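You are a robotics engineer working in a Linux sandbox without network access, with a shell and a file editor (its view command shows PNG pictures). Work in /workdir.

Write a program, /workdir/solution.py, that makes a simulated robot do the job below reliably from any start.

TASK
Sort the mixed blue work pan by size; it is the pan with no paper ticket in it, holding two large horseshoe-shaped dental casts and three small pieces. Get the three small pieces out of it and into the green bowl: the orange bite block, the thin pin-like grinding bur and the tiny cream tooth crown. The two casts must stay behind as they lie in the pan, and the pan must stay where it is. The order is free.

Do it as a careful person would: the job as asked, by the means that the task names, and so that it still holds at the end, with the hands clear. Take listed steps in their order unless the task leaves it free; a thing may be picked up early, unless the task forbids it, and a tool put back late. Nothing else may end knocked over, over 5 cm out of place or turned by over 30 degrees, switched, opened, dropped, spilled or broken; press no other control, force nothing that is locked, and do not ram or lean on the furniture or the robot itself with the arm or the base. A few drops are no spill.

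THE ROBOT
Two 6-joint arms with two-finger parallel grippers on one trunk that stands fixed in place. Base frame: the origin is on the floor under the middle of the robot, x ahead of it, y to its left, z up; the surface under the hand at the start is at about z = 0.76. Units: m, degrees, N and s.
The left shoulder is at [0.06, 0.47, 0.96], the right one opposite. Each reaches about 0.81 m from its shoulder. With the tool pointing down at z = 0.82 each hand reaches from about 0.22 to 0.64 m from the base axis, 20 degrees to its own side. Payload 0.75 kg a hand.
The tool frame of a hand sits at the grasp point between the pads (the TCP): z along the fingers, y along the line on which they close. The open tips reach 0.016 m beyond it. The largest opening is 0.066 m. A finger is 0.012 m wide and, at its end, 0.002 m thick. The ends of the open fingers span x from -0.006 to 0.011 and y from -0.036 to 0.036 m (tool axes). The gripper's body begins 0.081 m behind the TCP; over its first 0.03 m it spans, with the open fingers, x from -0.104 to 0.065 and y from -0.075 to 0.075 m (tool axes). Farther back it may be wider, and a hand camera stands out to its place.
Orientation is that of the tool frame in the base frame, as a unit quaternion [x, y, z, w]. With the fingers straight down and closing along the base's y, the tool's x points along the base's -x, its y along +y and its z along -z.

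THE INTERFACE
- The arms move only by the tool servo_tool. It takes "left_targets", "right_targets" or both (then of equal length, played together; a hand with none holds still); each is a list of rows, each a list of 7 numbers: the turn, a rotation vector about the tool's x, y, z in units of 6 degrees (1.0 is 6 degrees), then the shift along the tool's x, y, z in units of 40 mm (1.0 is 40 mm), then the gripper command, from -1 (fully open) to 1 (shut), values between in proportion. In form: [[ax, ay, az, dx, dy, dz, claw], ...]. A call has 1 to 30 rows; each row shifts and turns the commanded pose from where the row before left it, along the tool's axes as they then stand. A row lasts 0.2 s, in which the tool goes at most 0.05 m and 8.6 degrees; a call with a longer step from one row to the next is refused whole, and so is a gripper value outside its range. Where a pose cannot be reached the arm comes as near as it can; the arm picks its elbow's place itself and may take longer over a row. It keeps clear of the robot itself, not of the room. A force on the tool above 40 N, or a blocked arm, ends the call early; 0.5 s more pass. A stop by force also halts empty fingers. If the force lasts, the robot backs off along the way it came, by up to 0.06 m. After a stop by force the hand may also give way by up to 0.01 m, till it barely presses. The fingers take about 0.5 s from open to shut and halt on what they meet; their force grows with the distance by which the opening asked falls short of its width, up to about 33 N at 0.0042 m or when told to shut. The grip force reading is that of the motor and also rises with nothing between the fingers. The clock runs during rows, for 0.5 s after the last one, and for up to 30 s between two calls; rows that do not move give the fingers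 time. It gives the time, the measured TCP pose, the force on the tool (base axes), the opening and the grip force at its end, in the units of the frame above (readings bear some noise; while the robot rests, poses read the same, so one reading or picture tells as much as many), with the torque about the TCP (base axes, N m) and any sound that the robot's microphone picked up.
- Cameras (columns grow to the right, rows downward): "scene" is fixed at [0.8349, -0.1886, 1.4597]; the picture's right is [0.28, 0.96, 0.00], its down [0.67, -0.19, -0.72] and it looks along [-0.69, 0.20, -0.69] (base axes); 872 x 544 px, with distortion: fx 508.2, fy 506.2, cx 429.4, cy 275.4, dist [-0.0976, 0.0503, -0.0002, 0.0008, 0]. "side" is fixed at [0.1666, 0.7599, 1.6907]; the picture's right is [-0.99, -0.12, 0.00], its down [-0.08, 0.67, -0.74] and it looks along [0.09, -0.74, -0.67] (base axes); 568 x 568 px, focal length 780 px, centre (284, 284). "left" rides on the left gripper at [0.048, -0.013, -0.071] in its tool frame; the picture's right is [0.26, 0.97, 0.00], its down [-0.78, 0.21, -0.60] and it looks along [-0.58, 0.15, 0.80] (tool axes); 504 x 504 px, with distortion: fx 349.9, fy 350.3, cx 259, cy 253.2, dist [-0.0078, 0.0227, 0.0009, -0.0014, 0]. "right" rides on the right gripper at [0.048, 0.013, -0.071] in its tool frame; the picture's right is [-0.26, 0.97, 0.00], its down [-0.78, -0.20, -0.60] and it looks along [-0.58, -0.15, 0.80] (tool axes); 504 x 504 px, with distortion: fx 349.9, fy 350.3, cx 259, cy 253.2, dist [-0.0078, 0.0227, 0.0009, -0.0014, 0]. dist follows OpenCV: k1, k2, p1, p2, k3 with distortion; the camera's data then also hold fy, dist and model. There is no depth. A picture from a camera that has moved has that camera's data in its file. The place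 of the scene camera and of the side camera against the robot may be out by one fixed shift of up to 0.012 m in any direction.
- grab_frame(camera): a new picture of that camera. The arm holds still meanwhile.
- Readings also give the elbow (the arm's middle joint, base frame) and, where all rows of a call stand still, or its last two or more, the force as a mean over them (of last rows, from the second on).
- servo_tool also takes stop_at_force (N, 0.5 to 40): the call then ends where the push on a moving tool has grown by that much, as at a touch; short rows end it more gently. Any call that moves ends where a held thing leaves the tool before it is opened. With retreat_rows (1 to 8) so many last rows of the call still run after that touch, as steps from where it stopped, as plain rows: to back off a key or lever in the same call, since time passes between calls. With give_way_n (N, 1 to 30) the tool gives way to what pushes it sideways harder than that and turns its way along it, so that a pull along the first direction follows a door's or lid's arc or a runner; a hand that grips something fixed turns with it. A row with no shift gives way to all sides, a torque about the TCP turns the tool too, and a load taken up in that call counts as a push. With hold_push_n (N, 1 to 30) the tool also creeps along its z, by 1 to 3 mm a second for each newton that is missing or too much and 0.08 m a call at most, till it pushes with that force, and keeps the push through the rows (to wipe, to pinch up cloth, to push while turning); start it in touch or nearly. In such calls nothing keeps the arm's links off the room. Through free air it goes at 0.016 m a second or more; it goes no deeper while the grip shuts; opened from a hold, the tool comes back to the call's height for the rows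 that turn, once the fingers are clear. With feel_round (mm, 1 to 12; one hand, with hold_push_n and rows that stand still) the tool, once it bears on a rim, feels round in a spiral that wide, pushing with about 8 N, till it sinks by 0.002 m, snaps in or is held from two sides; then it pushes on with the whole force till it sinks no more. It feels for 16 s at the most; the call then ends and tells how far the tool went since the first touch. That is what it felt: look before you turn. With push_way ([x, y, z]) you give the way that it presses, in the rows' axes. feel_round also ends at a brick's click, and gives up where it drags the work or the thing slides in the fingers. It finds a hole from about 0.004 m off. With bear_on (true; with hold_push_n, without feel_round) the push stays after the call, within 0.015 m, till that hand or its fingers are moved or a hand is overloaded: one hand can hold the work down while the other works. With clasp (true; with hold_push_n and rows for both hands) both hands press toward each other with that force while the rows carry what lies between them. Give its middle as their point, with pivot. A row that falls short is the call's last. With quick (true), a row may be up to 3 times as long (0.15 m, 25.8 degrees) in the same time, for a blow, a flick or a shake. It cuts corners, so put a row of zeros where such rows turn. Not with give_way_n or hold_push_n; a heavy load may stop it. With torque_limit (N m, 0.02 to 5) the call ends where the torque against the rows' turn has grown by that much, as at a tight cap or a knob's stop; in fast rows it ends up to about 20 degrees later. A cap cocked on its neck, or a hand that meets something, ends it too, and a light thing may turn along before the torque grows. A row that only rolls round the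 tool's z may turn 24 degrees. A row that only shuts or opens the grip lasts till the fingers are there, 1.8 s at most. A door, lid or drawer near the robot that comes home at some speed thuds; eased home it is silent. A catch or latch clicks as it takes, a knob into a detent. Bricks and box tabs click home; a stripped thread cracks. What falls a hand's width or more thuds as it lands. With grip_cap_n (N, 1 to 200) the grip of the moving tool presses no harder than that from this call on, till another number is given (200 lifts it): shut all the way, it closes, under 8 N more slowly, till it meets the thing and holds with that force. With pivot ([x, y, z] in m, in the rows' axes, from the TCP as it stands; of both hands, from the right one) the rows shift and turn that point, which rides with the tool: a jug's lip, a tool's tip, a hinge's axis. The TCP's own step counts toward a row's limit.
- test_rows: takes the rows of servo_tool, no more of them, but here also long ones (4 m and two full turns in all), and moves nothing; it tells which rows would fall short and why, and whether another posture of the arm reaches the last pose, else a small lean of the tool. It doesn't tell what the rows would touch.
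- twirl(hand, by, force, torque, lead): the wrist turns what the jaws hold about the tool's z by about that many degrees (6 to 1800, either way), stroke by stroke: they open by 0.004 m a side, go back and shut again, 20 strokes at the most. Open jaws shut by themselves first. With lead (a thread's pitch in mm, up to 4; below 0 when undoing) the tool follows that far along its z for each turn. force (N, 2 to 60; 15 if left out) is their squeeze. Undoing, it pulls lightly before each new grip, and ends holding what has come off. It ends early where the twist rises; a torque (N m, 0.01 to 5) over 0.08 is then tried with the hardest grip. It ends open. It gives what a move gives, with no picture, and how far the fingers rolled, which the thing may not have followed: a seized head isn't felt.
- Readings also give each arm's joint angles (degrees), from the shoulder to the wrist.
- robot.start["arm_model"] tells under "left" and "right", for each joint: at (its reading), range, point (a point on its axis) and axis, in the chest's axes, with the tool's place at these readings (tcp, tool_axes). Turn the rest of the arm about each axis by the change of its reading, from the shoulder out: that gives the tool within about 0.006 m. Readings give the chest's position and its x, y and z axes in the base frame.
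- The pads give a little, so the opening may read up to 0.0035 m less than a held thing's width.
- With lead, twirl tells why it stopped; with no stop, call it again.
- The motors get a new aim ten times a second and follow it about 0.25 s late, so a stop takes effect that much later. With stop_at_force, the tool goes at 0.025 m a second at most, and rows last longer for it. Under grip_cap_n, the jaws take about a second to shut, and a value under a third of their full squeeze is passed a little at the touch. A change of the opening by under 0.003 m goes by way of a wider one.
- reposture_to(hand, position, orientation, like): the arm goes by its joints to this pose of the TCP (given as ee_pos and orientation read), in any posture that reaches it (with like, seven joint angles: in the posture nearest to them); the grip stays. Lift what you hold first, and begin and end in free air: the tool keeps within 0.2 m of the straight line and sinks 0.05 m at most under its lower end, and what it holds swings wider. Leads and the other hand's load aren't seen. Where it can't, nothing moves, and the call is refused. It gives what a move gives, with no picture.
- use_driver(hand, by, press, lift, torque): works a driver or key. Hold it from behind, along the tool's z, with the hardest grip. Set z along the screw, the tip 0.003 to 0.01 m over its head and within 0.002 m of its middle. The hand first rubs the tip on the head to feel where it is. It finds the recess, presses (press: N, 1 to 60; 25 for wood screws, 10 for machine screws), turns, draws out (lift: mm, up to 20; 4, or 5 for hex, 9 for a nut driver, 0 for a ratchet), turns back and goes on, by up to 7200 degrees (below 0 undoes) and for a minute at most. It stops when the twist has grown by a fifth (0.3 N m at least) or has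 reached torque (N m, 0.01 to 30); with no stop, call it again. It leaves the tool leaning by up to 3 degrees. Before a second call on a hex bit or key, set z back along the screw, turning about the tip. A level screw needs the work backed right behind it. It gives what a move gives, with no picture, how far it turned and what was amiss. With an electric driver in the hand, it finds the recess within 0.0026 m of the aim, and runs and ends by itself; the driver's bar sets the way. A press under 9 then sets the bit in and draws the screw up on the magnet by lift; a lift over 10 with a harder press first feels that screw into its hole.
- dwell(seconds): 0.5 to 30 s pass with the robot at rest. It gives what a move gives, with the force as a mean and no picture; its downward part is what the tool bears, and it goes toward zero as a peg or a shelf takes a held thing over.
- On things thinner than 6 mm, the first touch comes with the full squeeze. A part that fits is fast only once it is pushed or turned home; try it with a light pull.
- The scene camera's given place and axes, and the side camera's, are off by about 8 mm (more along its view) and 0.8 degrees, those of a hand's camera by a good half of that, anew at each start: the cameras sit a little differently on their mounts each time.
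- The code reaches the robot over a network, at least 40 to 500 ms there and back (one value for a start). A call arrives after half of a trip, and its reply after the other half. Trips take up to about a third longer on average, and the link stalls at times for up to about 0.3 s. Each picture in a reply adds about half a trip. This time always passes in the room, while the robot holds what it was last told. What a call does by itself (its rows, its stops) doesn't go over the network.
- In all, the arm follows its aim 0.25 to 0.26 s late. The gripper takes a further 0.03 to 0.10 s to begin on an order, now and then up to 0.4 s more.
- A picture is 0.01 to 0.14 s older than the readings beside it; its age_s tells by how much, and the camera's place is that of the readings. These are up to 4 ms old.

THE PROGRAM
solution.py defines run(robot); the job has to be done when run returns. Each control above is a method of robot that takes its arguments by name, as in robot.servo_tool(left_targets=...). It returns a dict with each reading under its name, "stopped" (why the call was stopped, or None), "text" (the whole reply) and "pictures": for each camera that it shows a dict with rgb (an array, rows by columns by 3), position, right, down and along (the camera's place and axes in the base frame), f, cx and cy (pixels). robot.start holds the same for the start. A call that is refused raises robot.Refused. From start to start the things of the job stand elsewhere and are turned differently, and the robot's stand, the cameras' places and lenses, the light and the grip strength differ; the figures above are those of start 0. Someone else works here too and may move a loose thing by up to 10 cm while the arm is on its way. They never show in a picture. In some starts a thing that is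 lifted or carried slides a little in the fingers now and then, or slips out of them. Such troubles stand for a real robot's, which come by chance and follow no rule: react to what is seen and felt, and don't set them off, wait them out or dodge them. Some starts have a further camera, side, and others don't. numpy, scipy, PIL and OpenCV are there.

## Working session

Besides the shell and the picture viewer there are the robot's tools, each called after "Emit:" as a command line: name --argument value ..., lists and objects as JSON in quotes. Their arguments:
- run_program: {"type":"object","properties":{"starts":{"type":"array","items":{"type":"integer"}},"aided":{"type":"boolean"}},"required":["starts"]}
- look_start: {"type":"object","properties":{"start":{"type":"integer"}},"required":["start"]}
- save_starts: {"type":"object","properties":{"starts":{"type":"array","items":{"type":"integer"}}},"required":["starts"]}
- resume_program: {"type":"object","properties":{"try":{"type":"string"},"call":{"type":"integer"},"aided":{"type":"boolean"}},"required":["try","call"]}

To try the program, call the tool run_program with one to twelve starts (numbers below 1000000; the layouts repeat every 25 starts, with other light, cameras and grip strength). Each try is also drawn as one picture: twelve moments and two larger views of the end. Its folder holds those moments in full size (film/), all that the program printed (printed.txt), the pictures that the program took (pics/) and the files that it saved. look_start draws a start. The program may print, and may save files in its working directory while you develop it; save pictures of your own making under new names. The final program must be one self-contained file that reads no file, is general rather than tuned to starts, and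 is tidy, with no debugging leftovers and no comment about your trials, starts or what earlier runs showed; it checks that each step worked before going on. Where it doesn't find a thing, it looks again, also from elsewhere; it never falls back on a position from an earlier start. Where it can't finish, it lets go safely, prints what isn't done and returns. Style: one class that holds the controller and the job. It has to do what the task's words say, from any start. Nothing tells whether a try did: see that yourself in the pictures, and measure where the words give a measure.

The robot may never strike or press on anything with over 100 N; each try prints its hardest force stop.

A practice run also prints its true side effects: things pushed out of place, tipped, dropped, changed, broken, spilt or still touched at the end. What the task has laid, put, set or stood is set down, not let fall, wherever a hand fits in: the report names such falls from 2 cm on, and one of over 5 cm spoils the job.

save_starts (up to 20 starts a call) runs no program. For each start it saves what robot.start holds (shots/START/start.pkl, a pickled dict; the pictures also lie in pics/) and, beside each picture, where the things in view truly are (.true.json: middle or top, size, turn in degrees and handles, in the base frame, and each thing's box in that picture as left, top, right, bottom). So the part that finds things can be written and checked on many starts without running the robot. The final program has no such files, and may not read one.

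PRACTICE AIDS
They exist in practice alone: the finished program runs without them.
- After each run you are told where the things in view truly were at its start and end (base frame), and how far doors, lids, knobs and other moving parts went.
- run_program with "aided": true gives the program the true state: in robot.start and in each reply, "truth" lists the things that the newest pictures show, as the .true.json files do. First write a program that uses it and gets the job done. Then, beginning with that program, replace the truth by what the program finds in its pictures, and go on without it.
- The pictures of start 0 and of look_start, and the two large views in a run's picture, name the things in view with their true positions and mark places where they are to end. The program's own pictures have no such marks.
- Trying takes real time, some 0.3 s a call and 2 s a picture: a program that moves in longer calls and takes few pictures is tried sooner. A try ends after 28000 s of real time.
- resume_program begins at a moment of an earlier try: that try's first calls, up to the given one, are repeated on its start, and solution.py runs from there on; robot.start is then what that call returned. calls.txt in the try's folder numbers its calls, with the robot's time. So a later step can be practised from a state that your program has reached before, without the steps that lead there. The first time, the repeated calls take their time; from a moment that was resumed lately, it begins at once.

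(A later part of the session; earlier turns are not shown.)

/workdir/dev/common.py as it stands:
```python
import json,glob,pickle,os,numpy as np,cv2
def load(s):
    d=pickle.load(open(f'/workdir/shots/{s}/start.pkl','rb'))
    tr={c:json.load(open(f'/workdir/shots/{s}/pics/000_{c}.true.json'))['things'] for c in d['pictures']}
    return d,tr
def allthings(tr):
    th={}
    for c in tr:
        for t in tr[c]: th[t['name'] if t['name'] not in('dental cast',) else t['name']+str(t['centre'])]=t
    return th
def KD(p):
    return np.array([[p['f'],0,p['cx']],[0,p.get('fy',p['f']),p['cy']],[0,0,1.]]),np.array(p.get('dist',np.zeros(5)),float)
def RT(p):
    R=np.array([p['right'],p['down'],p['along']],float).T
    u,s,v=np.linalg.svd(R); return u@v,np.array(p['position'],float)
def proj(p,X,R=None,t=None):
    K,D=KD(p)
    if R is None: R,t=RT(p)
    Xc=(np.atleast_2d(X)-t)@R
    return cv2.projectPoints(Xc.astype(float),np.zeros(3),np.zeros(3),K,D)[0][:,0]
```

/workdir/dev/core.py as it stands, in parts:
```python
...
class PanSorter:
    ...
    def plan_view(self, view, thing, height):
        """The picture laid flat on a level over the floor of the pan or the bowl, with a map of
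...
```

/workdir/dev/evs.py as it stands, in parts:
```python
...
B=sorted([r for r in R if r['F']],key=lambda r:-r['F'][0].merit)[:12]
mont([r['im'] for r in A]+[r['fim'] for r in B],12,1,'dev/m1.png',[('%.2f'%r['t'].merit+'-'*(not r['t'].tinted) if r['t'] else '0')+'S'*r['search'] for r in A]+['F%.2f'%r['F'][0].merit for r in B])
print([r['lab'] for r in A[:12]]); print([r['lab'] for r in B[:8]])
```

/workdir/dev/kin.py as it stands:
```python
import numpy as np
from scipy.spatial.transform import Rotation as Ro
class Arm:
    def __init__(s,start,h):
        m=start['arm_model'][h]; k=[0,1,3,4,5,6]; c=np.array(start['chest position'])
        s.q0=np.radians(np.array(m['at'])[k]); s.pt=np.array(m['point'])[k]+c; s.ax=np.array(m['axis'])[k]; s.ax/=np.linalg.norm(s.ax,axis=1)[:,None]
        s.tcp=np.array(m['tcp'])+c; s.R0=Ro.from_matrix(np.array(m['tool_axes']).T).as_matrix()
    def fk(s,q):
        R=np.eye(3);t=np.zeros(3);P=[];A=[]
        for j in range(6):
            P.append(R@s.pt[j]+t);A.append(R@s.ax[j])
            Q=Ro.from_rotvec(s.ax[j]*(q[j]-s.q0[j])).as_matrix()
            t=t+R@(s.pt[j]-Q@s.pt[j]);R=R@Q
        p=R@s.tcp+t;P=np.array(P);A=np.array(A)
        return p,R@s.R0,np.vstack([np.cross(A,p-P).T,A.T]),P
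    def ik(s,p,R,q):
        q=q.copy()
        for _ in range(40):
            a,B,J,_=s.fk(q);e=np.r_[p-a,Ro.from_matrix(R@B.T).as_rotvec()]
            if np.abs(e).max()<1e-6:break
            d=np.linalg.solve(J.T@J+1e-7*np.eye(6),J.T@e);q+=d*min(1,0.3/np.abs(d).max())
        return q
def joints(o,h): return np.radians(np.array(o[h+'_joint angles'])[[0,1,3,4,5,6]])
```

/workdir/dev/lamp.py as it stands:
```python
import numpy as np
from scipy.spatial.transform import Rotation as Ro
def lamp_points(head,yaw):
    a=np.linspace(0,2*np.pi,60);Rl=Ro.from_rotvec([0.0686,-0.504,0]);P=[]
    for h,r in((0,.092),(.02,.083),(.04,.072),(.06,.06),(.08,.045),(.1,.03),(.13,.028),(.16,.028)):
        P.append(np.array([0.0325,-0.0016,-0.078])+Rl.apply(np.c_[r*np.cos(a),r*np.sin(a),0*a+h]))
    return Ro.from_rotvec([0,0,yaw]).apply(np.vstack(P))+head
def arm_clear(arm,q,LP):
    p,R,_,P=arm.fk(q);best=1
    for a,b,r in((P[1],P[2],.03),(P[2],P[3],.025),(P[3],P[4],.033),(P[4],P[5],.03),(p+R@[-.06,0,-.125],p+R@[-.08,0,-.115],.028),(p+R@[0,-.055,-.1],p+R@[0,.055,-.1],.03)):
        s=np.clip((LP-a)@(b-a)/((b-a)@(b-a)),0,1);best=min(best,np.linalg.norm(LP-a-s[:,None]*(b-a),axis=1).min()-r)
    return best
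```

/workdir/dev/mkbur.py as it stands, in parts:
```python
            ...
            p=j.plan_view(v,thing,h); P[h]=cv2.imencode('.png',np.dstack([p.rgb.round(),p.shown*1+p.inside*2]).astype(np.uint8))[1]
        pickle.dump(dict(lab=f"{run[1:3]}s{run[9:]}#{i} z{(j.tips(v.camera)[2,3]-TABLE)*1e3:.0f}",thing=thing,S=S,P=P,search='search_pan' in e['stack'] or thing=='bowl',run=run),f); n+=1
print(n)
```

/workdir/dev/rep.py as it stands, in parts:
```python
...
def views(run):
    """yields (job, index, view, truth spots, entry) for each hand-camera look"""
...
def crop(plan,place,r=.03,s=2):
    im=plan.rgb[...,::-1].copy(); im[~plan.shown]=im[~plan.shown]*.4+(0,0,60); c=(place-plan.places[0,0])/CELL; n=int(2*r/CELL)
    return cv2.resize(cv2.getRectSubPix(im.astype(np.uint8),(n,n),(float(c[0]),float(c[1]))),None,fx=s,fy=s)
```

Emit:
run_program --starts '[53,57,58,59,60,61,62,63,64,65]'

```text
start 53: the program ran to its end; ended at 352 s after 182 calls; force stops 0; side effects: none; picture: runs/016_start53/film.png
truly, at the start (base frame, m): bite block middle [0.456, -0.06, 0.769], turned -90.0 degrees; green mixing bowl middle [0.312, -0.02, 0.803], turned -90.0 degrees; grinding bur middle [0.442, -0.005, 0.764], turned -90.0 degrees; porcelain crown middle [0.455, 0.04, 0.768], turned -90.0 degrees; dental cast middle [0.425, -0.179, 0.777], turned 61.0 degrees; dental cast middle [0.489, -0.125, 0.777], turned -79.0 degrees; lamp head middle [0.473, 0.14, 1.257], turned to -0.0 degrees (shut 0.0, open 35.0); blue work pan middle [0.455, -0.06, 0.797], turned 0.0 degrees; lid middle [0.559, 0.172, 0.82], turned -115.0 degrees; syringe plunger middle [0.518, 0.135, 0.767], slid to -0.0 (shut 0.0, open 0.045); glaze syringe middle [0.516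, 0.213, 0.767], turned 91.0 degrees; thinner bottle middle [0.559, 0.172, 0.792], turned -115.0 degrees; locking tweezers leaf middle [0.518, -0.355, 0.768], turned to 4.5 degrees (shut 0.0, open 4.0); ceramic-tipped tweezers leaf middle [0.535, 0.212, 0.767], turned to 4.5 degrees (shut 0.0, open 4.0); locking tweezers middle [0.514, -0.352, 0.761], turned 89.0 degrees; blue spatula middle [0.608, -0.155, 0.771], turned 26.0 degrees
truly, at the end (base frame, m): bite block middle [0.311, -0.017, 0.776], turned -89.0 degrees; green mixing bowl middle [0.312, -0.02, 0.803], turned -90.0 degrees; dental cast middle [0.424, -0.174, 0.777], turned 61.0 degrees; dental cast middle [0.489, -0.12, 0.777], turned -79.0 degrees; locking tweezers leaf middle [0.518, -0.355, 0.768], turned to 4.5 degrees (shut 0.0, open 4.0); locking tweezers middle [0.514, -0.352, 0.761], turned 89.0 degrees; powder jar lid middle [0.538, -0.444, 0.84], turned to 128.0 degrees (shut 0.0, open 170.0); syringe cap middle [0.515, 0.266, 0.767], turned 91.0 degrees; tweezers slide lock middle [0.517, -0.415, 0.765], slid to 0.0 (shut 0.0, open 0.08); stone die middle [0.533, 0.399, 0.773], turned -70.0 degrees; glaze syringe middle [0.516, 0.215, 0.767], turned 91.0 degrees; powder spoon middle [0.558, -0.424, 0.819], turned -81.0 degrees; porcelain powder jar middle [0.556, -0.41, 0.79], turned -160.0 degrees; ceramic-tipped tweezers leaf middle [0.535, 0.212, 0.767], turned to 4.5 degrees (shut 0.0, open 4.0); ceramic-tipped tweezers middle [0.539, 0.208, 0.761], turned -90.0 degrees; lid middle [0.559, 0.172, 0.82], turned -115.0 degrees
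truly, parts that move: lamp head turns from 0 (shut) to 35 (open) degrees: -0 at the start, -0 to -0 on the way, -0 at the end; syringe plunger slides from 0 (shut) to 45 (open) mm: -0 at the start, -0 to -0 on the way, -0 at the end; locking tweezers leaf turns from 0 (shut) to 4 (open) degrees: 4.5 at the start, 4.5 to 4.5 on the way, 4.5 at the end; ceramic-tipped tweezers leaf turns from 0 (shut) to 4 (open) degrees: 4.5 at the start, 4.5 to 4.5 on the way, 4.5 at the end; powder jar lid turns from 0 (shut) to 170 (open) degrees: 128 at the start, 128 to 128 on the way, 128 at the end; tweezers slide lock slides from 0 (shut) to 80 (open) mm: 0 at the start, 0 to 0 on the way, 0 at the end
All three pieces are in the bowl.
t 352.4 calls 182 ['STOP stopped in row 5 (right hand): the held thing left the ', 'PICK bur right -> False ']

start 57: the program ran to its end; ended at 241 s after 135 calls; force stops 0; side effects: none; picture: runs/016_start57/film.png
truly, at the start (base frame, m): bite block middle [0.386, -0.33, 0.769], turned -135.0 degrees; green mixing bowl middle [0.313, -0.199, 0.803], turned -135.0 degrees; grinding bur middle [0.415, -0.281, 0.764], turned -135.0 degrees; porcelain crown middle [0.456, -0.258, 0.768], turned -135.0 degrees; dental cast middle [0.28, -0.391, 0.777], turned 16.0 degrees; dental cast middle [0.363, -0.399, 0.777], turned -124.0 degrees; lamp button middle [0.5, -0.217, 1.302], slid to -0.0 (shut 0.0, open 0.003); lamp head middle [0.539, -0.2, 1.257], turned to -0.0 degrees (shut 0.0, open 35.0); blue work pan middle [0.385, -0.329, 0.797], turned -45.0 degrees; paper tissue middle [0.427, -0.486, 0.768]; blue spatula middle [0.426, -0.504, 0.771], turned -19.0 degrees; paper tissue middle [0.433, -0.514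, 0.769]; stirring stick middle [0.356, -0.62, 0.82], turned -46.0 degrees; glass slab middle [0.441, -0.509, 0.763], turned -142.0 degrees; stirring stick middle [0.347, -0.629, 0.819], turned -43.0 degrees; stain brush middle [0.573, -0.392, 0.783], turned -59.0 degrees
truly, at the end (base frame, m): bite block middle [0.311, -0.198, 0.777], turned -137.0 degrees; green mixing bowl middle [0.313, -0.199, 0.803], turned -135.0 degrees; dental cast middle [0.279, -0.392, 0.777], turned 16.0 degrees; dental cast middle [0.363, -0.4, 0.777], turned -124.0 degrees; blue work pan middle [0.385, -0.329, 0.797], turned -45.0 degrees; locking tweezers leaf middle [0.222, -0.581, 0.768], turned to 4.5 degrees (shut 0.0, open 4.0); locking tweezers middle [0.221, -0.577, 0.761], turned 44.0 degrees; blue spatula middle [0.426, -0.504, 0.771], turned -19.0 degrees; paper tissue middle [0.427, -0.486, 0.768]; paper tissue middle [0.433, -0.514, 0.769]; stirring stick middle [0.356, -0.62, 0.82], turned -46.0 degrees; glass slab middle [0.441, -0.509, 0.763], turned -142.0 degrees; tweezers slide lock middle [0.178, -0.623, 0.765], slid to 0.0 (shut 0.0, open 0.08); stirring stick middle [0.347, -0.629, 0.819], turned -43.0 degrees; powder jar lid middle [0.173, -0.659, 0.84], turned to 128.0 degrees (shut 0.0, open 170.0); powder spoon middle [0.201, -0.659, 0.819], turned -126.0 degrees
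truly, parts that move: lamp button slides from 0 (shut) to 3 (open) mm: -0 at the start, -0 to -0 on the way, -0 at the end; lamp head turns from 0 (shut) to 35 (open) degrees: -0 at the start, -0 to -0 on the way, -0 at the end; locking tweezers leaf turns from 0 (shut) to 4 (open) degrees: 4.5 at the start, 4.5 to 4.5 on the way, 4.5 at the end; tweezers slide lock slides from 0 (shut) to 80 (open) mm: 0 at the start, 0 to 0 on the way, 0 at the end; powder jar lid turns from 0 (shut) to 170 (open) degrees: 128 at the start, 128 to 128 on the way, 128 at the end; syringe plunger slides from 0 (shut) to 45 (open) mm: -0 at the start, -0 to -0 on the way, -0 at the end; ceramic-tipped tweezers leaf turns from 0 (shut) to 4 (open) degrees: 4.5 at the start, 4.5 to 4.5 on the way, 4.5 at the end
All three pieces are in the bowl.
t 241.1 calls 135 ['LINE_UP crown right -> False ', 'PICK crown right -> False ']

start 58: the program ran to its end; ended at 373 s after 153 calls; force stops 0; side effects: none; picture: runs/016_start58/film.png
truly, at the start (base frame, m): bite block middle [0.456, -0.06, 0.769], turned -90.0 degrees; green mixing bowl middle [0.312, -0.02, 0.803], turned -90.0 degrees; grinding bur middle [0.442, -0.005, 0.764], turned -90.0 degrees; porcelain crown middle [0.455, 0.04, 0.768], turned -90.0 degrees; dental cast middle [0.425, -0.179, 0.777], turned 61.0 degrees; dental cast middle [0.489, -0.125, 0.777], turned -79.0 degrees; lamp head middle [0.473, 0.14, 1.257], turned to -0.0 degrees (shut 0.0, open 35.0); blue work pan middle [0.455, -0.06, 0.797], turned 0.0 degrees; lid middle [0.559, 0.172, 0.82], turned -115.0 degrees; syringe plunger middle [0.518, 0.135, 0.767], slid to -0.0 (shut 0.0, open 0.045); glaze syringe middle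 [0.516, 0.213, 0.767], turned 91.0 degrees; thinner bottle middle [0.559, 0.172, 0.792], turned -115.0 degrees; ceramic-tipped tweezers leaf middle [0.535, 0.212, 0.767], turned to 4.5 degrees (shut 0.0, open 4.0); ceramic-tipped tweezers middle [0.539, 0.208, 0.761], turned -90.0 degrees; syringe cap middle [0.514, 0.264, 0.767], turned 91.0 degrees; upper lamp arm middle [0.574, 0.347, 1.281], turned to -0.0 degrees (shut 0.0, open 45.0)
truly, at the end (base frame, m): bite block middle [0.318, -0.02, 0.776], turned -83.0 degrees; green mixing bowl middle [0.312, -0.02, 0.803], turned -90.0 degrees; porcelain crown middle [0.316, -0.034, 0.769], turned -173.0 degrees; dental cast middle [0.425, -0.172, 0.777], turned 61.0 degrees; dental cast middle [0.49, -0.119, 0.777], turned -79.0 degrees; locking tweezers leaf middle [0.518, -0.355, 0.768], turned to 4.5 degrees (shut 0.0, open 4.0); locking tweezers middle [0.514, -0.352, 0.761], turned 89.0 degrees; powder jar lid middle [0.538, -0.444, 0.84], turned to 128.0 degrees (shut 0.0, open 170.0); tweezers slide lock middle [0.517, -0.415, 0.765], slid to 0.0 (shut 0.0, open 0.08); syringe cap middle [0.514, 0.266, 0.767], turned 92.0 degrees; stone die middle [0.533, 0.399, 0.773], turned -70.0 degrees; powder spoon middle [0.558, -0.424, 0.819], turned -81.0 degrees; glaze syringe middle [0.516, 0.215, 0.767], turned 92.0 degrees; pink flask lid middle [0.438, -0.643, 0.975], turned -90.0 degrees; porcelain powder jar middle [0.556, -0.41, 0.79], turned -160.0 degrees; pink flask middle [0.438, -0.643, 0.866], turned -90.0 degrees
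truly, parts that move: lamp head turns from 0 (shut) to 35 (open) degrees: -0 at the start, -0 to -0 on the way, -0 at the end; syringe plunger slides from 0 (shut) to 45 (open) mm: -0 at the start, -0 to -0 on the way, -0 at the end; ceramic-tipped tweezers leaf turns from 0 (shut) to 4 (open) degrees: 4.5 at the start, 4.5 to 4.5 on the way, 4.5 at the end; upper lamp arm turns from 0 (shut) to 45 (open) degrees: -0 at the start, -0 to -0 on the way, -0 at the end; locking tweezers leaf turns from 0 (shut) to 4 (open) degrees: 4.5 at the start, 4.5 to 4.5 on the way, 4.5 at the end; powder jar lid turns from 0 (shut) to 170 (open) degrees: 128 at the start, 128 to 128 on the way, 128 at the end; tweezers slide lock slides from 0 (shut) to 80 (open) mm: 0 at the start, 0 to 0 on the way, 0 at the end
All three pieces are in the bowl.
t 372.8 calls 153 ['LINE_UP crown left -> False ', 'PICK crown left -> False ']

start 59: the program ran to its end; ended at 202 s after 120 calls; force stops 0; side effects: none; picture: runs/016_start59/film.png
truly, at the start (base frame, m): bite block middle [0.406, -0.01, 0.769], turned -90.0 degrees; green mixing bowl middle [0.262, 0.03, 0.803], turned -90.0 degrees; grinding bur middle [0.392, 0.045, 0.764], turned -90.0 degrees; porcelain crown middle [0.405, 0.09, 0.768], turned -90.0 degrees; dental cast middle [0.375, -0.129, 0.777], turned 61.0 degrees; dental cast middle [0.439, -0.075, 0.777], turned -79.0 degrees; lamp head middle [0.423, 0.19, 1.257], turned to -0.0 degrees (shut 0.0, open 35.0); lamp button middle [0.407, 0.15, 1.302], slid to -0.0 (shut 0.0, open 0.003); blue work pan middle [0.405, -0.01, 0.797], turned 0.0 degrees; paper tissue middle [0.545, -0.092, 0.768]; blue spatula middle [0.558, -0.105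, 0.771], turned 26.0 degrees; paper tissue middle [0.57, -0.108, 0.769]; glass slab middle [0.572, -0.098, 0.763], turned -97.0 degrees; stirring stick middle [0.59, -0.237, 0.82], turned -1.0 degrees; stirring stick middle [0.59, -0.249, 0.819], turned 2.0 degrees; stain brush middle [0.583, 0.078, 0.783], turned -14.0 degrees
truly, at the end (base frame, m): bite block middle [0.267, 0.03, 0.777], turned -88.0 degrees; green mixing bowl middle [0.262, 0.03, 0.803], turned -90.0 degrees; grinding bur middle [0.257, 0.028, 0.765], turned -91.0 degrees; porcelain crown middle [0.257, 0.034, 0.769], turned -90.0 degrees; dental cast middle [0.375, -0.133, 0.777], turned 61.0 degrees; dental cast middle [0.44, -0.08, 0.777], turned -79.0 degrees; powder jar lid middle [0.488, -0.394, 0.84], turned to 128.0 degrees (shut 0.0, open 170.0); pink flask lid middle [0.388, -0.593, 0.975], turned -90.0 degrees; tweezers slide lock middle [0.467, -0.365, 0.765], slid to 0.0 (shut 0.0, open 0.08); locking tweezers leaf middle [0.468, -0.305, 0.768], turned to 4.5 degrees (shut 0.0, open 4.0); locking tweezers middle [0.464, -0.302, 0.761], turned 89.0 degrees; syringe cap middle [0.464, 0.314, 0.767], turned 91.0 degrees; pink flask middle [0.388, -0.593, 0.866], turned -90.0 degrees; powder spoon middle [0.508, -0.374, 0.819], turned -81.0 degrees; glaze syringe middle [0.466, 0.263, 0.767], turned 91.0 degrees; porcelain powder jar middle [0.506, -0.36, 0.79], turned -160.0 degrees
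truly, parts that move: lamp head turns from 0 (shut) to 35 (open) degrees: -0 at the start, -0 to -0 on the way, -0 at the end; lamp button slides from 0 (shut) to 3 (open) mm: -0 at the start, -0 to -0 on the way, -0 at the end; syringe plunger slides from 0 (shut) to 45 (open) mm: -0 at the start, -0 to -0 on the way, -0 at the end; ceramic-tipped tweezers leaf turns from 0 (shut) to 4 (open) degrees: 4.5 at the start, 4.5 to 4.5 on the way, 4.5 at the end; locking tweezers leaf turns from 0 (shut) to 4 (open) degrees: 4.5 at the start, 4.5 to 4.5 on the way, 4.5 at the end; powder jar lid turns from 0 (shut) to 170 (open) degrees: 128 at the start, 128 to 128 on the way, 128 at the end; tweezers slide lock slides from 0 (shut) to 80 (open) mm: 0 at the start, 0 to 0 on the way, 0 at the end
All three pieces are in the bowl.
t 202.4 calls 120 []

start 60: the program ran to its end; ended at 253 s after 122 calls; force stops 0; side effects: none; picture: runs/016_start60/film.png
truly, at the start (base frame, m): bite block middle [0.456, -0.01, 0.769], turned -90.0 degrees; green mixing bowl middle [0.312, 0.03, 0.803], turned -90.0 degrees; grinding bur middle [0.442, 0.045, 0.764], turned -90.0 degrees; porcelain crown middle [0.455, 0.09, 0.768], turned -90.0 degrees; dental cast middle [0.425, -0.129, 0.777], turned 61.0 degrees; dental cast middle [0.489, -0.075, 0.777], turned -79.0 degrees; lamp head middle [0.476, 0.189, 1.257], turned to -0.0 degrees (shut 0.0, open 35.0); lamp button middle [0.46, 0.149, 1.302], slid to -0.0 (shut 0.0, open 0.003); blue work pan middle [0.455, -0.01, 0.797], turned 0.0 degrees; lid middle [0.559, 0.222, 0.82], turned -115.0 degrees; paper tissue middle [0.595, -0.092, 0.768]; blue spatula middle [0.608, -0.105, 0.771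], turned 26.0 degrees; syringe plunger middle [0.518, 0.185, 0.767], slid to -0.0 (shut 0.0, open 0.045); paper tissue middle [0.62, -0.107, 0.769]; locking tweezers leaf middle [0.518, -0.305, 0.768], turned to 4.5 degrees (shut 0.0, open 4.0); glass slab middle [0.622, -0.098, 0.763], turned -97.0 degrees
truly, at the end (base frame, m): bite block middle [0.311, 0.025, 0.778], turned -88.0 degrees; green mixing bowl middle [0.312, 0.03, 0.803], turned -90.0 degrees; dental cast middle [0.425, -0.133, 0.777], turned 61.0 degrees; dental cast middle [0.49, -0.08, 0.777], turned -79.0 degrees; pink flask lid middle [0.438, -0.593, 0.975], turned -90.0 degrees; powder jar lid middle [0.538, -0.394, 0.84], turned to 128.0 degrees (shut 0.0, open 170.0); pink flask middle [0.438, -0.593, 0.866], turned -90.0 degrees; syringe cap middle [0.514, 0.314, 0.767], turned 92.0 degrees; tweezers slide lock middle [0.517, -0.364, 0.765], slid to 0.0 (shut 0.0, open 0.08); locking tweezers leaf middle [0.518, -0.305, 0.768], turned to 4.5 degrees (shut 0.0, open 4.0); locking tweezers middle [0.514, -0.302, 0.761], turned 89.0 degrees; glaze syringe middle [0.516, 0.263, 0.767], turned 92.0 degrees; powder spoon middle [0.558, -0.374, 0.819], turned -81.0 degrees; ceramic-tipped tweezers leaf middle [0.535, 0.262, 0.767], turned to 4.5 degrees (shut 0.0, open 4.0); ceramic-tipped tweezers middle [0.539, 0.258, 0.761], turned -90.0 degrees; orange lid middle [0.547, -0.513, 0.889], turned -90.0 degrees
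truly, parts that move: lamp head turns from 0 (shut) to 35 (open) degrees: -0 at the start, -0 to -0 on the way, -0 at the end; lamp button slides from 0 (shut) to 3 (open) mm: -0 at the start, -0 to -0 on the way, -0 at the end; syringe plunger slides from 0 (shut) to 45 (open) mm: -0 at the start, -0 to -0 on the way, -0 at the end; locking tweezers leaf turns from 0 (shut) to 4 (open) degrees: 4.5 at the start, 4.5 to 4.5 on the way, 4.5 at the end; ceramic-tipped tweezers leaf turns from 0 (shut) to 4 (open) degrees: 4.5 at the start, 4.5 to 4.5 on the way, 4.5 at the end; powder jar lid turns from 0 (shut) to 170 (open) degrees: 128 at the start, 128 to 128 on the way, 128 at the end; tweezers slide lock slides from 0 (shut) to 80 (open) mm: 0 at the start, 0 to 0 on the way, 0 at the end
All three pieces are in the bowl.
t 252.5 calls 122 []

start 61: the program ran to its end; ended at 218 s after 124 calls; force stops 0; side effects: none; picture: runs/016_start61/film.png
truly, at the start (base frame, m): bite block middle [0.406, 0.04, 0.769], turned -90.0 degrees; green mixing bowl middle [0.262, 0.08, 0.803], turned -90.0 degrees; grinding bur middle [0.392, 0.095, 0.764], turned -90.0 degrees; porcelain crown middle [0.405, 0.14, 0.768], turned -90.0 degrees; dental cast middle [0.375, -0.079, 0.777], turned 61.0 degrees; dental cast middle [0.439, -0.025, 0.777], turned -79.0 degrees; lamp head middle [0.423, 0.24, 1.257], turned to -0.0 degrees (shut 0.0, open 35.0); lamp button middle [0.407, 0.2, 1.302], slid to -0.0 (shut 0.0, open 0.003); blue work pan middle [0.405, 0.04, 0.797], turned 0.0 degrees; paper tissue middle [0.545, -0.042, 0.768]; blue spatula middle [0.558, -0.055, 0.771], turned 26.0 degrees; lid middle [0.509, 0.272, 0.82], turned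 -115.0 degrees; paper tissue middle [0.57, -0.058, 0.769]; glass slab middle [0.572, -0.048, 0.763], turned -97.0 degrees; syringe plunger middle [0.468, 0.235, 0.767], slid to -0.0 (shut 0.0, open 0.045); locking tweezers leaf middle [0.468, -0.255, 0.768], turned to 4.5 degrees (shut 0.0, open 4.0)
truly, at the end (base frame, m): bite block middle [0.266, 0.112, 0.777], turned -83.0 degrees; green mixing bowl middle [0.26, 0.11, 0.803], turned -91.0 degrees; grinding bur middle [0.256, 0.102, 0.765], turned 95.0 degrees; porcelain crown middle [0.256, 0.114, 0.769], turned -90.0 degrees; dental cast middle [0.375, -0.077, 0.777], turned 61.0 degrees; dental cast middle [0.439, -0.024, 0.777], turned -79.0 degrees; pink flask lid middle [0.388, -0.543, 0.975], turned -90.0 degrees; pink flask middle [0.388, -0.543, 0.866], turned -90.0 degrees; powder jar lid middle [0.488, -0.344, 0.84], turned to 128.0 degrees (shut 0.0, open 170.0); glaze syringe middle [0.466, 0.313, 0.767], turned 91.0 degrees; tweezers slide lock middle [0.467, -0.315, 0.765], slid to 0.0 (shut 0.0, open 0.08); orange lid middle [0.497, -0.463, 0.889], turned -90.0 degrees; locking tweezers leaf middle [0.468, -0.255, 0.768], turned to 4.5 degrees (shut 0.0, open 4.0); powder spoon middle [0.508, -0.324, 0.819], turned -81.0 degrees; ceramic-tipped tweezers leaf middle [0.485, 0.312, 0.767], turned to 4.5 degrees (shut 0.0, open 4.0); syringe plunger middle [0.468, 0.235, 0.767], slid to -0.0 (shut 0.0, open 0.045)
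truly, parts that move: lamp head turns from 0 (shut) to 35 (open) degrees: -0 at the start, -0 to -0 on the way, -0 at the end; lamp button slides from 0 (shut) to 3 (open) mm: -0 at the start, -0 to -0 on the way, -0 at the end; syringe plunger slides from 0 (shut) to 45 (open) mm: -0 at the start, -0 to -0 on the way, -0 at the end; locking tweezers leaf turns from 0 (shut) to 4 (open) degrees: 4.5 at the start, 4.5 to 4.5 on the way, 4.5 at the end; ceramic-tipped tweezers leaf turns from 0 (shut) to 4 (open) degrees: 4.5 at the start, 4.5 to 4.5 on the way, 4.5 at the end; powder jar lid turns from 0 (shut) to 170 (open) degrees: 128 at the start, 128 to 128 on the way, 128 at the end; tweezers slide lock slides from 0 (shut) to 80 (open) mm: 0 at the start, 0 to 0 on the way, 0 at the end
All three pieces are in the bowl.
t 217.9 calls 124 []

start 62: the program ran to its end; ended at 234 s after 123 calls; force stops 0; side effects: none; picture: runs/016_start62/film.png
truly, at the start (base frame, m): bite block middle [0.386, -0.33, 0.769], turned -135.0 degrees; green mixing bowl middle [0.313, -0.199, 0.803], turned -135.0 degrees; grinding bur middle [0.415, -0.281, 0.764], turned -135.0 degrees; porcelain crown middle [0.456, -0.258, 0.768], turned -135.0 degrees; dental cast middle [0.28, -0.391, 0.777], turned 16.0 degrees; dental cast middle [0.363, -0.399, 0.777], turned -124.0 degrees; blue work pan middle [0.385, -0.329, 0.797], turned -45.0 degrees; blue spatula middle [0.426, -0.504, 0.771], turned -19.0 degrees; paper tissue middle [0.427, -0.486, 0.768]; stirring stick middle [0.356, -0.62, 0.82], turned -46.0 degrees; lamp button middle [0.5, -0.217, 1.302], slid to -0.0 (shut 0.0, open 0.003); stirring stick middle [0.347, -0.629, 0.819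], turned -43.0 degrees; paper tissue middle [0.433, -0.514, 0.769]; lamp head middle [0.539, -0.2, 1.257], turned to -0.0 degrees (shut 0.0, open 35.0); glass slab middle [0.441, -0.509, 0.763], turned -142.0 degrees; locking tweezers leaf middle [0.222, -0.581, 0.768], turned to 4.5 degrees (shut 0.0, open 4.0)
truly, at the end (base frame, m): bite block middle [0.319, -0.202, 0.774], turned -109.0 degrees; green mixing bowl middle [0.313, -0.2, 0.803], turned -135.0 degrees; grinding bur middle [0.317, -0.194, 0.765], turned -141.0 degrees; dental cast middle [0.278, -0.393, 0.777], turned 16.0 degrees; dental cast middle [0.361, -0.401, 0.777], turned -124.0 degrees; blue work pan middle [0.382, -0.332, 0.797], turned -45.0 degrees; locking tweezers leaf middle [0.222, -0.581, 0.768], turned to 4.5 degrees (shut 0.0, open 4.0); locking tweezers middle [0.221, -0.577, 0.761], turned 44.0 degrees; blue spatula middle [0.426, -0.504, 0.771], turned -19.0 degrees; paper tissue middle [0.427, -0.486, 0.768]; paper tissue middle [0.433, -0.514, 0.769]; glass slab middle [0.441, -0.509, 0.763], turned -142.0 degrees; stirring stick middle [0.356, -0.62, 0.82], turned -46.0 degrees; stirring stick middle [0.347, -0.629, 0.819], turned -43.0 degrees; powder jar lid middle [0.173, -0.659, 0.84], turned to 128.0 degrees (shut 0.0, open 170.0); powder spoon middle [0.201, -0.659, 0.819], turned -126.0 degrees
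truly, parts that move: lamp button slides from 0 (shut) to 3 (open) mm: -0 at the start, -0 to -0 on the way, -0 at the end; lamp head turns from 0 (shut) to 35 (open) degrees: -0 at the start, -0 to -0 on the way, -0 at the end; locking tweezers leaf turns from 0 (shut) to 4 (open) degrees: 4.5 at the start, 4.5 to 4.5 on the way, 4.5 at the end; powder jar lid turns from 0 (shut) to 170 (open) degrees: 128 at the start, 128 to 128 on the way, 128 at the end; syringe plunger slides from 0 (shut) to 45 (open) mm: -0 at the start, -0 to -0 on the way, -0 at the end; ceramic-tipped tweezers leaf turns from 0 (shut) to 4 (open) degrees: 4.5 at the start, 4.5 to 4.5 on the way, 4.5 at the end
All three pieces are in the bowl.
t 233.7 calls 123 []

start 63: the program ran to its end; ended at 311 s after 143 calls; force stops 0; side effects: none; picture: runs/016_start63/film.png
truly, at the start (base frame, m): bite block middle [0.456, -0.06, 0.769], turned -90.0 degrees; green mixing bowl middle [0.312, -0.02, 0.803], turned -90.0 degrees; grinding bur middle [0.442, -0.005, 0.764], turned -90.0 degrees; porcelain crown middle [0.455, 0.04, 0.768], turned -90.0 degrees; dental cast middle [0.425, -0.179, 0.777], turned 61.0 degrees; dental cast middle [0.489, -0.125, 0.777], turned -79.0 degrees; lamp head middle [0.473, 0.14, 1.257], turned to -0.0 degrees (shut 0.0, open 35.0); lamp button middle [0.457, 0.1, 1.302], slid to -0.0 (shut 0.0, open 0.003); blue work pan middle [0.455, -0.06, 0.797], turned 0.0 degrees; paper tissue middle [0.595, -0.142, 0.768]; blue spatula middle [0.608, -0.155, 0.771], turned 26.0 degrees; locking tweezers leaf middle [0.518, -0.355, 0.768], turned to 4.5 degrees (shut 0.0, open 4.0); paper tissue middle [0.62, -0.158, 0.769];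 locking tweezers middle [0.514, -0.352, 0.761], turned 89.0 degrees; glass slab middle [0.622, -0.148, 0.763], turned -97.0 degrees; stirring stick middle [0.64, -0.287, 0.82], turned -1.0 degrees
truly, at the end (base frame, m): bite block middle [0.312, -0.023, 0.78], turned -89.0 degrees; green mixing bowl middle [0.312, -0.02, 0.803], turned -90.0 degrees; dental cast middle [0.425, -0.175, 0.777], turned 61.0 degrees; dental cast middle [0.489, -0.122, 0.777], turned -79.0 degrees; locking tweezers leaf middle [0.518, -0.355, 0.768], turned to 4.5 degrees (shut 0.0, open 4.0); locking tweezers middle [0.514, -0.352, 0.761], turned 89.0 degrees; syringe cap middle [0.514, 0.264, 0.767], turned 91.0 degrees; powder jar lid middle [0.538, -0.444, 0.84], turned to 128.0 degrees (shut 0.0, open 170.0); tweezers slide lock middle [0.517, -0.415, 0.765], slid to 0.0 (shut 0.0, open 0.08); stone die middle [0.533, 0.399, 0.773], turned -70.0 degrees; glaze syringe middle [0.516, 0.213, 0.767], turned 91.0 degrees; powder spoon middle [0.558, -0.424, 0.819], turned -81.0 degrees; porcelain powder jar middle [0.556, -0.41, 0.79], turned -160.0 degrees; ceramic-tipped tweezers leaf middle [0.535, 0.212, 0.767], turned to 4.5 degrees (shut 0.0, open 4.0); pink flask middle [0.438, -0.643, 0.866], turned -90.0 degrees; ceramic-tipped tweezers middle [0.539, 0.208, 0.761], turned -90.0 degrees
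truly, parts that move: lamp head turns from 0 (shut) to 35 (open) degrees: -0 at the start, -0 to -0 on the way, -0 at the end; lamp button slides from 0 (shut) to 3 (open) mm: -0 at the start, -0 to -0 on the way, -0 at the end; locking tweezers leaf turns from 0 (shut) to 4 (open) degrees: 4.5 at the start, 4.5 to 4.5 on the way, 4.5 at the end; syringe plunger slides from 0 (shut) to 45 (open) mm: -0 at the start, -0 to -0 on the way, -0 at the end; ceramic-tipped tweezers leaf turns from 0 (shut) to 4 (open) degrees: 4.5 at the start, 4.5 to 4.5 on the way, 4.5 at the end; powder jar lid turns from 0 (shut) to 170 (open) degrees: 128 at the start, 128 to 128 on the way, 128 at the end; tweezers slide lock slides from 0 (shut) to 80 (open) mm: 0 at the start, 0 to 0 on the way, 0 at the end
All three pieces are in the bowl.
t 310.4 calls 143 []

start 64: the program ran to its end; ended at 243 s after 131 calls; force stops 0; side effects: none; picture: runs/016_start64/film.png
truly, at the start (base frame, m): bite block middle [0.406, -0.01, 0.769], turned -90.0 degrees; green mixing bowl middle [0.262, 0.03, 0.803], turned -90.0 degrees; grinding bur middle [0.392, 0.045, 0.764], turned -90.0 degrees; porcelain crown middle [0.405, 0.09, 0.768], turned -90.0 degrees; dental cast middle [0.375, -0.129, 0.777], turned 61.0 degrees; dental cast middle [0.439, -0.075, 0.777], turned -79.0 degrees; lamp head middle [0.423, 0.19, 1.257], turned to -0.0 degrees (shut 0.0, open 35.0); lamp button middle [0.407, 0.15, 1.302], slid to -0.0 (shut 0.0, open 0.003); blue work pan middle [0.405, -0.01, 0.797], turned 0.0 degrees; lid middle [0.509, 0.222, 0.82], turned -115.0 degrees; syringe plunger middle [0.468, 0.185, 0.767], slid to -0.0 (shut 0.0, open 0.045); paper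 tissue middle [0.545, -0.092, 0.768]; blue spatula middle [0.558, -0.105, 0.771], turned 26.0 degrees; thinner bottle middle [0.509, 0.222, 0.792], turned -115.0 degrees; glaze syringe middle [0.466, 0.263, 0.767], turned 92.0 degrees; upper lamp arm middle [0.524, 0.397, 1.281], turned to -0.0 degrees (shut 0.0, open 45.0)
truly, at the end (base frame, m): bite block middle [0.268, 0.035, 0.776], turned -91.0 degrees; green mixing bowl middle [0.262, 0.03, 0.803], turned -90.0 degrees; grinding bur middle [0.26, 0.027, 0.765], turned -111.0 degrees; porcelain crown middle [0.256, 0.037, 0.769], turned -89.0 degrees; dental cast middle [0.375, -0.127, 0.777], turned 61.0 degrees; dental cast middle [0.439, -0.074, 0.777], turned -79.0 degrees; powder jar lid middle [0.488, -0.394, 0.84], turned to 128.0 degrees (shut 0.0, open 170.0); syringe cap middle [0.464, 0.314, 0.767], turned 92.0 degrees; locking tweezers leaf middle [0.468, -0.305, 0.768], turned to 4.5 degrees (shut 0.0, open 4.0); tweezers slide lock middle [0.467, -0.364, 0.765], slid to 0.0 (shut 0.0, open 0.08); glaze syringe middle [0.466, 0.263, 0.767], turned 92.0 degrees; locking tweezers middle [0.464, -0.302, 0.761], turned 89.0 degrees; powder spoon middle [0.508, -0.374, 0.819], turned -81.0 degrees; pink flask middle [0.388, -0.593, 0.866], turned -90.0 degrees; ceramic-tipped tweezers leaf middle [0.485, 0.262, 0.767], turned to 4.5 degrees (shut 0.0, open 4.0); ceramic-tipped tweezers middle [0.489, 0.258, 0.761], turned -90.0 degrees
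truly, parts that move: lamp head turns from 0 (shut) to 35 (open) degrees: -0 at the start, -0 to -0 on the way, -0 at the end; lamp button slides from 0 (shut) to 3 (open) mm: -0 at the start, -0 to -0 on the way, -0 at the end; syringe plunger slides from 0 (shut) to 45 (open) mm: -0 at the start, -0 to -0 on the way, -0 at the end; upper lamp arm turns from 0 (shut) to 45 (open) degrees: -0 at the start, -0 to -0 on the way, -0 at the end; ceramic-tipped tweezers leaf turns from 0 (shut) to 4 (open) degrees: 4.5 at the start, 4.5 to 4.5 on the way, 4.5 at the end; powder jar lid turns from 0 (shut) to 170 (open) degrees: 128 at the start, 128 to 128 on the way, 128 at the end; locking tweezers leaf turns from 0 (shut) to 4 (open) degrees: 4.5 at the start, 4.5 to 4.5 on the way, 4.5 at the end; tweezers slide lock slides from 0 (shut) to 80 (open) mm: 0 at the start, 0 to 0 on the way, 0 at the end
All three pieces are in the bowl.
t 242.4 calls 131 []

start 65: the program ran to its end; ended at 304 s after 131 calls; force stops 0; side effects: none; picture: runs/016_start65/film.png
truly, at the start (base frame, m): bite block middle [0.456, -0.01, 0.769], turned -90.0 degrees; green mixing bowl middle [0.312, 0.03, 0.803], turned -90.0 degrees; grinding bur middle [0.442, 0.045, 0.764], turned -90.0 degrees; porcelain crown middle [0.455, 0.09, 0.768], turned -90.0 degrees; dental cast middle [0.425, -0.129, 0.777], turned 61.0 degrees; dental cast middle [0.489, -0.075, 0.777], turned -79.0 degrees; lamp head middle [0.473, 0.19, 1.257], turned to -0.0 degrees (shut 0.0, open 35.0); lamp button middle [0.457, 0.15, 1.302], slid to -0.0 (shut 0.0, open 0.003); blue work pan middle [0.455, -0.01, 0.797], turned 0.0 degrees; lid middle [0.559, 0.222, 0.82],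 turned -115.0 degrees; syringe plunger middle [0.518, 0.185, 0.767], slid to -0.0 (shut 0.0, open 0.045); upper lamp arm middle [0.574, 0.397, 1.281], turned to -0.0 degrees (shut 0.0, open 45.0); locking tweezers leaf middle [0.518, -0.305, 0.768], turned to 4.5 degrees (shut 0.0, open 4.0); glaze syringe middle [0.516, 0.263, 0.767], turned 92.0 degrees; thinner bottle middle [0.559, 0.222, 0.792], turned -115.0 degrees
truly, at the end (base frame, m): bite block middle [0.313, 0.03, 0.773], turned -107.0 degrees; green mixing bowl middle [0.312, 0.03, 0.803], turned -90.0 degrees; grinding bur middle [0.321, 0.029, 0.766], turned -87.0 degrees; porcelain crown middle [0.335, 0.019, 0.769], turned -151.0 degrees; dental cast middle [0.426, -0.133, 0.777], turned 61.0 degrees; dental cast middle [0.49, -0.08, 0.777], turned -79.0 degrees; syringe cap middle [0.514, 0.314, 0.767], turned 92.0 degrees; powder jar lid middle [0.538, -0.394, 0.84], turned to 128.0 degrees (shut 0.0, open 170.0); pink flask middle [0.438, -0.593, 0.866], turned -90.0 degrees; tweezers slide lock middle [0.517, -0.364, 0.765], slid to 0.0 (shut 0.0, open 0.08); locking tweezers leaf middle [0.518, -0.305, 0.768], turned to 4.5 degrees (shut 0.0, open 4.0); glaze syringe middle [0.516, 0.263, 0.767], turned 92.0 degrees; locking tweezers middle [0.514, -0.302, 0.761], turned 89.0 degrees; powder spoon middle [0.558, -0.374, 0.819], turned -81.0 degrees; ceramic-tipped tweezers leaf middle [0.535, 0.262, 0.767], turned to 4.5 degrees (shut 0.0, open 4.0); ceramic-tipped tweezers middle [0.539, 0.258, 0.761], turned -90.0 degrees
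truly, parts that move: lamp head turns from 0 (shut) to 35 (open) degrees: -0 at the start, -0 to -0 on the way, -0 at the end; lamp button slides from 0 (shut) to 3 (open) mm: -0 at the start, -0 to -0 on the way, -0 at the end; syringe plunger slides from 0 (shut) to 45 (open) mm: -0 at the start, -0 to -0 on the way, -0 at the end; upper lamp arm turns from 0 (shut) to 45 (open) degrees: -0 at the start, -0 to -0 on the way, -0 at the end; locking tweezers leaf turns from 0 (shut) to 4 (open) degrees: 4.5 at the start, 4.5 to 4.5 on the way, 4.5 at the end; ceramic-tipped tweezers leaf turns from 0 (shut) to 4 (open) degrees: 4.5 at the start, 4.5 to 4.5 on the way, 4.5 at the end; tweezers slide lock slides from 0 (shut) to 80 (open) mm: 0 at the start, 0 to 0 on the way, 0 at the end; powder jar lid turns from 0 (shut) to 170 (open) degrees: 128 at the start, 128 to 128 on the way, 128 at the end
All three pieces are in the bowl.
t 303.3 calls 131 ['LINE_UP crown left -> False ', 'PICK crown left -> False ']
```

```bash
cd /workdir; export OMP_NUM_THREADS=1; cat > dev/bowls.py <<'EOF'
# bowls.py prefix: the in-bowl looks of each run, laid flat
import sys; sys.path.insert(0,'dev')
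from rep import *
import glob,os
cols=[]
for r in sorted(glob.glob(f'runs/{sys.argv[1]}*')):
    run=os.path.basename(r); ims=[]
    for j,i,v,S,e in views(run):
        if 'in_bowl' in e['stack']:
            im=np.ascontiguousarray(crop(j.plan_view(v,'bowl',.004),np.zeros(2),.045,1)); cv2.putText(im,f'{run[9:]}#{i}',(2,14),0,.5,(255,255,255),1); ims.append(im)
    ims=ims[-3:]; cols.append(np.vstack(ims+[ims[0]*0]*(3-len(ims))))
cv2.imwrite('dev/m1.png',np.hstack(cols))
EOF
python3 dev/bowls.py 016; grep -B14 -A12 "STOP" runs/016_start53/trace.txt | cut -c1-200; for s in 57 58 65; do echo == $s; grep "sight crown\|PICK crown\|BRING" runs/016_start$s/trace.txt | cut -c1-100; done; python3 dev/lampchk.py runs/016_*
```

```text
 28  59.2   cr r z11.2 ask [ 0.2  0.2 -0.9] got [-0.6 -1.1 -3.8] F [-13 -15   3] w 0.0137
 28  59.2 LOWER right -> False 
 29  59.2   look {'pan': (0, 0), 'bowl': (0, 0)}
 29  59.2   sight bur True [-12.8  53.8] m0.79 err None
 29  59.2 LINE_UP bur right -> True 
 30  63.0   cr r z9.5 ask [ 0.5  1.0 -3.1] got [ 0.9  1.8 -1.7] F [ 1  1  4] w 0.0137
 31  64.1   cr r z9.3 ask [-0.1 -0.2 -2.1] got [-0.1 -0.1 -0.2] F [-5 -4  4] w 0.0137
 32  65.1   cr r z9.1 ask [-0.0 -0.0 -1.9] got [ 0.4  0.5 -0.2] F [ 0  0  5] w 0.0137
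 33  66.2   cr r z5.9 ask [-0.0 -0.0 -1.8] got [ 0.1  0.2 -3.2] F [-4 -4  4] w 0.0137
 34  67.2   cr r z4.2 ask [-0.4 -0.6 -1.5] got [-0.5 -0.8 -1.7] F [-17 -20   3] w 0.0137
 35  68.3   cr r z4.1 ask [-0.1 -0.0 -1.5] got [ 0.0  0.0 -0.1] F [-6 -6  5] w 0.0137
 36  69.4   cr r z4.0 ask [-0.0 -0.0 -1.5] got [ 0.2  0.2 -0.1] F [-22 -24   6] w 0.0138
 37  70.4   cr r z4.0 ask [-0.0 -0.0 -1.5] got [-0.0  0.1  0.0] F [-10 -12   7] w 0.0138
 37  70.4 LOWER right 0.008 -> True 
 38  70.4 STOP stopped in row 5 (right hand): the held thing left the tool; the commanded pose is now the measured one
 38  72.3 GRIP right 7.5 -> 0.0 25.5
 39  74.2 GRIP right 0.014 -> 0.0142 0.2
 39  74.2 PICK bur right -> False 
 39  74.2 PUT_BACK right -> None 
 41  74.2   locate pan True [ 0.0  0.0  0.0] cpu 2.4
 41  74.2 SURVEY_BENCH ['pan'] -> True 
 42  80.0   mv r search_pan/rise/go z116.1 err [ 1.2  2.5  9.4] rot0.9 F [ 21  24   2] w 0.0142
 43  81.3   mv r search_pan/rise/go z112.0 err [ 0.3  0.3  5.3] rot0.5 F [ 10  11   5] w 0.0142
 44  82.5   mv r search_pan/rise/go z112.7 err [ 1.4  0.6  6.1] rot0.7 F [-5 -5  1] w 0.0142
 45  84.0   mv r search_pan/rise/go z112.6 err [ 0.0 -0.3  5.9] rot0.2 F [-18 -20  -2] w 0.0142
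 46  85.3   mv r search_pan/rise/go z110.5 err [ 0.7  0.2  3.8] rot0.6 F [ 5  5  7] w 0.0142
 47  91.8   mv r search_pan/fly_to/go z110.8 err [-0.1  1.0  0.2] rot0.2 F [ 15  18   0] w 0.0657
== 57
  9  19.0 BRING right -> None 
 13  23.7   sight crown True [  0.5  98.1] m0.82 err None
 50  86.1   sight crown True [  0.4  98.7] m0.84 err None
 52  93.7   sight crown False False False err False
 54  97.9   sight crown True [  1.4  91.8] m0.47 err None
 61 106.8   sight crown False False False err False
 61 106.8 PICK crown right -> False 
 66 117.0   sight crown True [-47.1  31.5] m0.90 err None
 68 128.9   sight crown True [-47.2  31.6] m0.91 err None
 70 133.0   sight crown True [-46.7  31.8] m0.80 err None
 77 141.1   sight crown True [-46.3  32.4] m0.76 err None
 84 152.5 PICK crown right -> True 
== 58
  9  23.8 BRING right -> None 
 13  31.1   sight crown True [   0.5  102.1] m0.82 err None
 53 122.1   sight crown True [   0.5  106.0] m0.83 err None
 60 148.4 BRING left -> None 
 62 152.9   sight crown True [   0.6  102.7] m0.84 err None
 64 163.3   sight crown True [ -0.5 101.8] m0.74 err None
 66 168.9   sight crown False False False err False
 66 168.9 PICK crown left -> False 
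 71 182.5   sight crown True [-33.2  13.1] m0.79 err None
 75 200.9 BRING right -> None 
 77 205.2   sight crown True [-34.1  12.7] m0.90 err None
 79 218.8   sight crown True [-33.9  13.4] m0.90 err None
 81 224.0   sight crown True [-33.7  13.3] m0.90 err None
 89 236.5   sight crown True [-33.2  13.1] m0.81 err None
 97 253.6 PICK crown right -> True 
== 65
  9  24.1 BRING left -> None 
 13  31.3   sight crown True [ -0.0 102.7] m0.83 err None
 52 118.9   sight crown True [-0.1 95.9] m0.83 err None
 54 128.2   sight crown False False False err False
 56 133.5   sight crown True [-52.6  60.4] m0.89 err None
 56 133.5 PICK crown left -> False 
 61 145.0   sight crown True [-51.7  63.7] m0.74 err None
 63 160.0   sight crown True [-51.5  63.3] m0.84 err None
 65 165.9   sight crown True [-51.6  61.4] m0.73 err None
 71 176.6   sight crown True [-51.9  61.7] m0.65 err None
 76 188.4 PICK crown left -> True 
016_start53 {'l:search_pan': (51, 134), 'l:pick': (53, 99)}
016_start57 {}
016_start58 {'l:search_pan': (24, 70), 'l:pick': (26, 65)}
016_start59 {'l:park': (56, 1), 'l:search_pan': (41, 49), 'l:pick': (24, 14), 'l:put': (28, 103)}
016_start60 {'l:park': (46, 1), 'l:search_pan': (50, 49), 'l:pick': (39, 89), 'l:put': (36, 107)}
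016_start61 {'l:search_pan': (32, 14), 'l:pick': (22, 57), 'l:put': (27, 36)}
016_start62 {}
016_start63 {'l:pick': (37, 66), 'l:put': (49, 82)}
016_start64 {'l:search_pan': (41, 55), 'l:pick': (29, 14), 'l:put': (30, 37)}
016_start65 {'l:search_pan': (35, 59), 'l:pick': (36, 97), 'l:put': (32, 115)}
```

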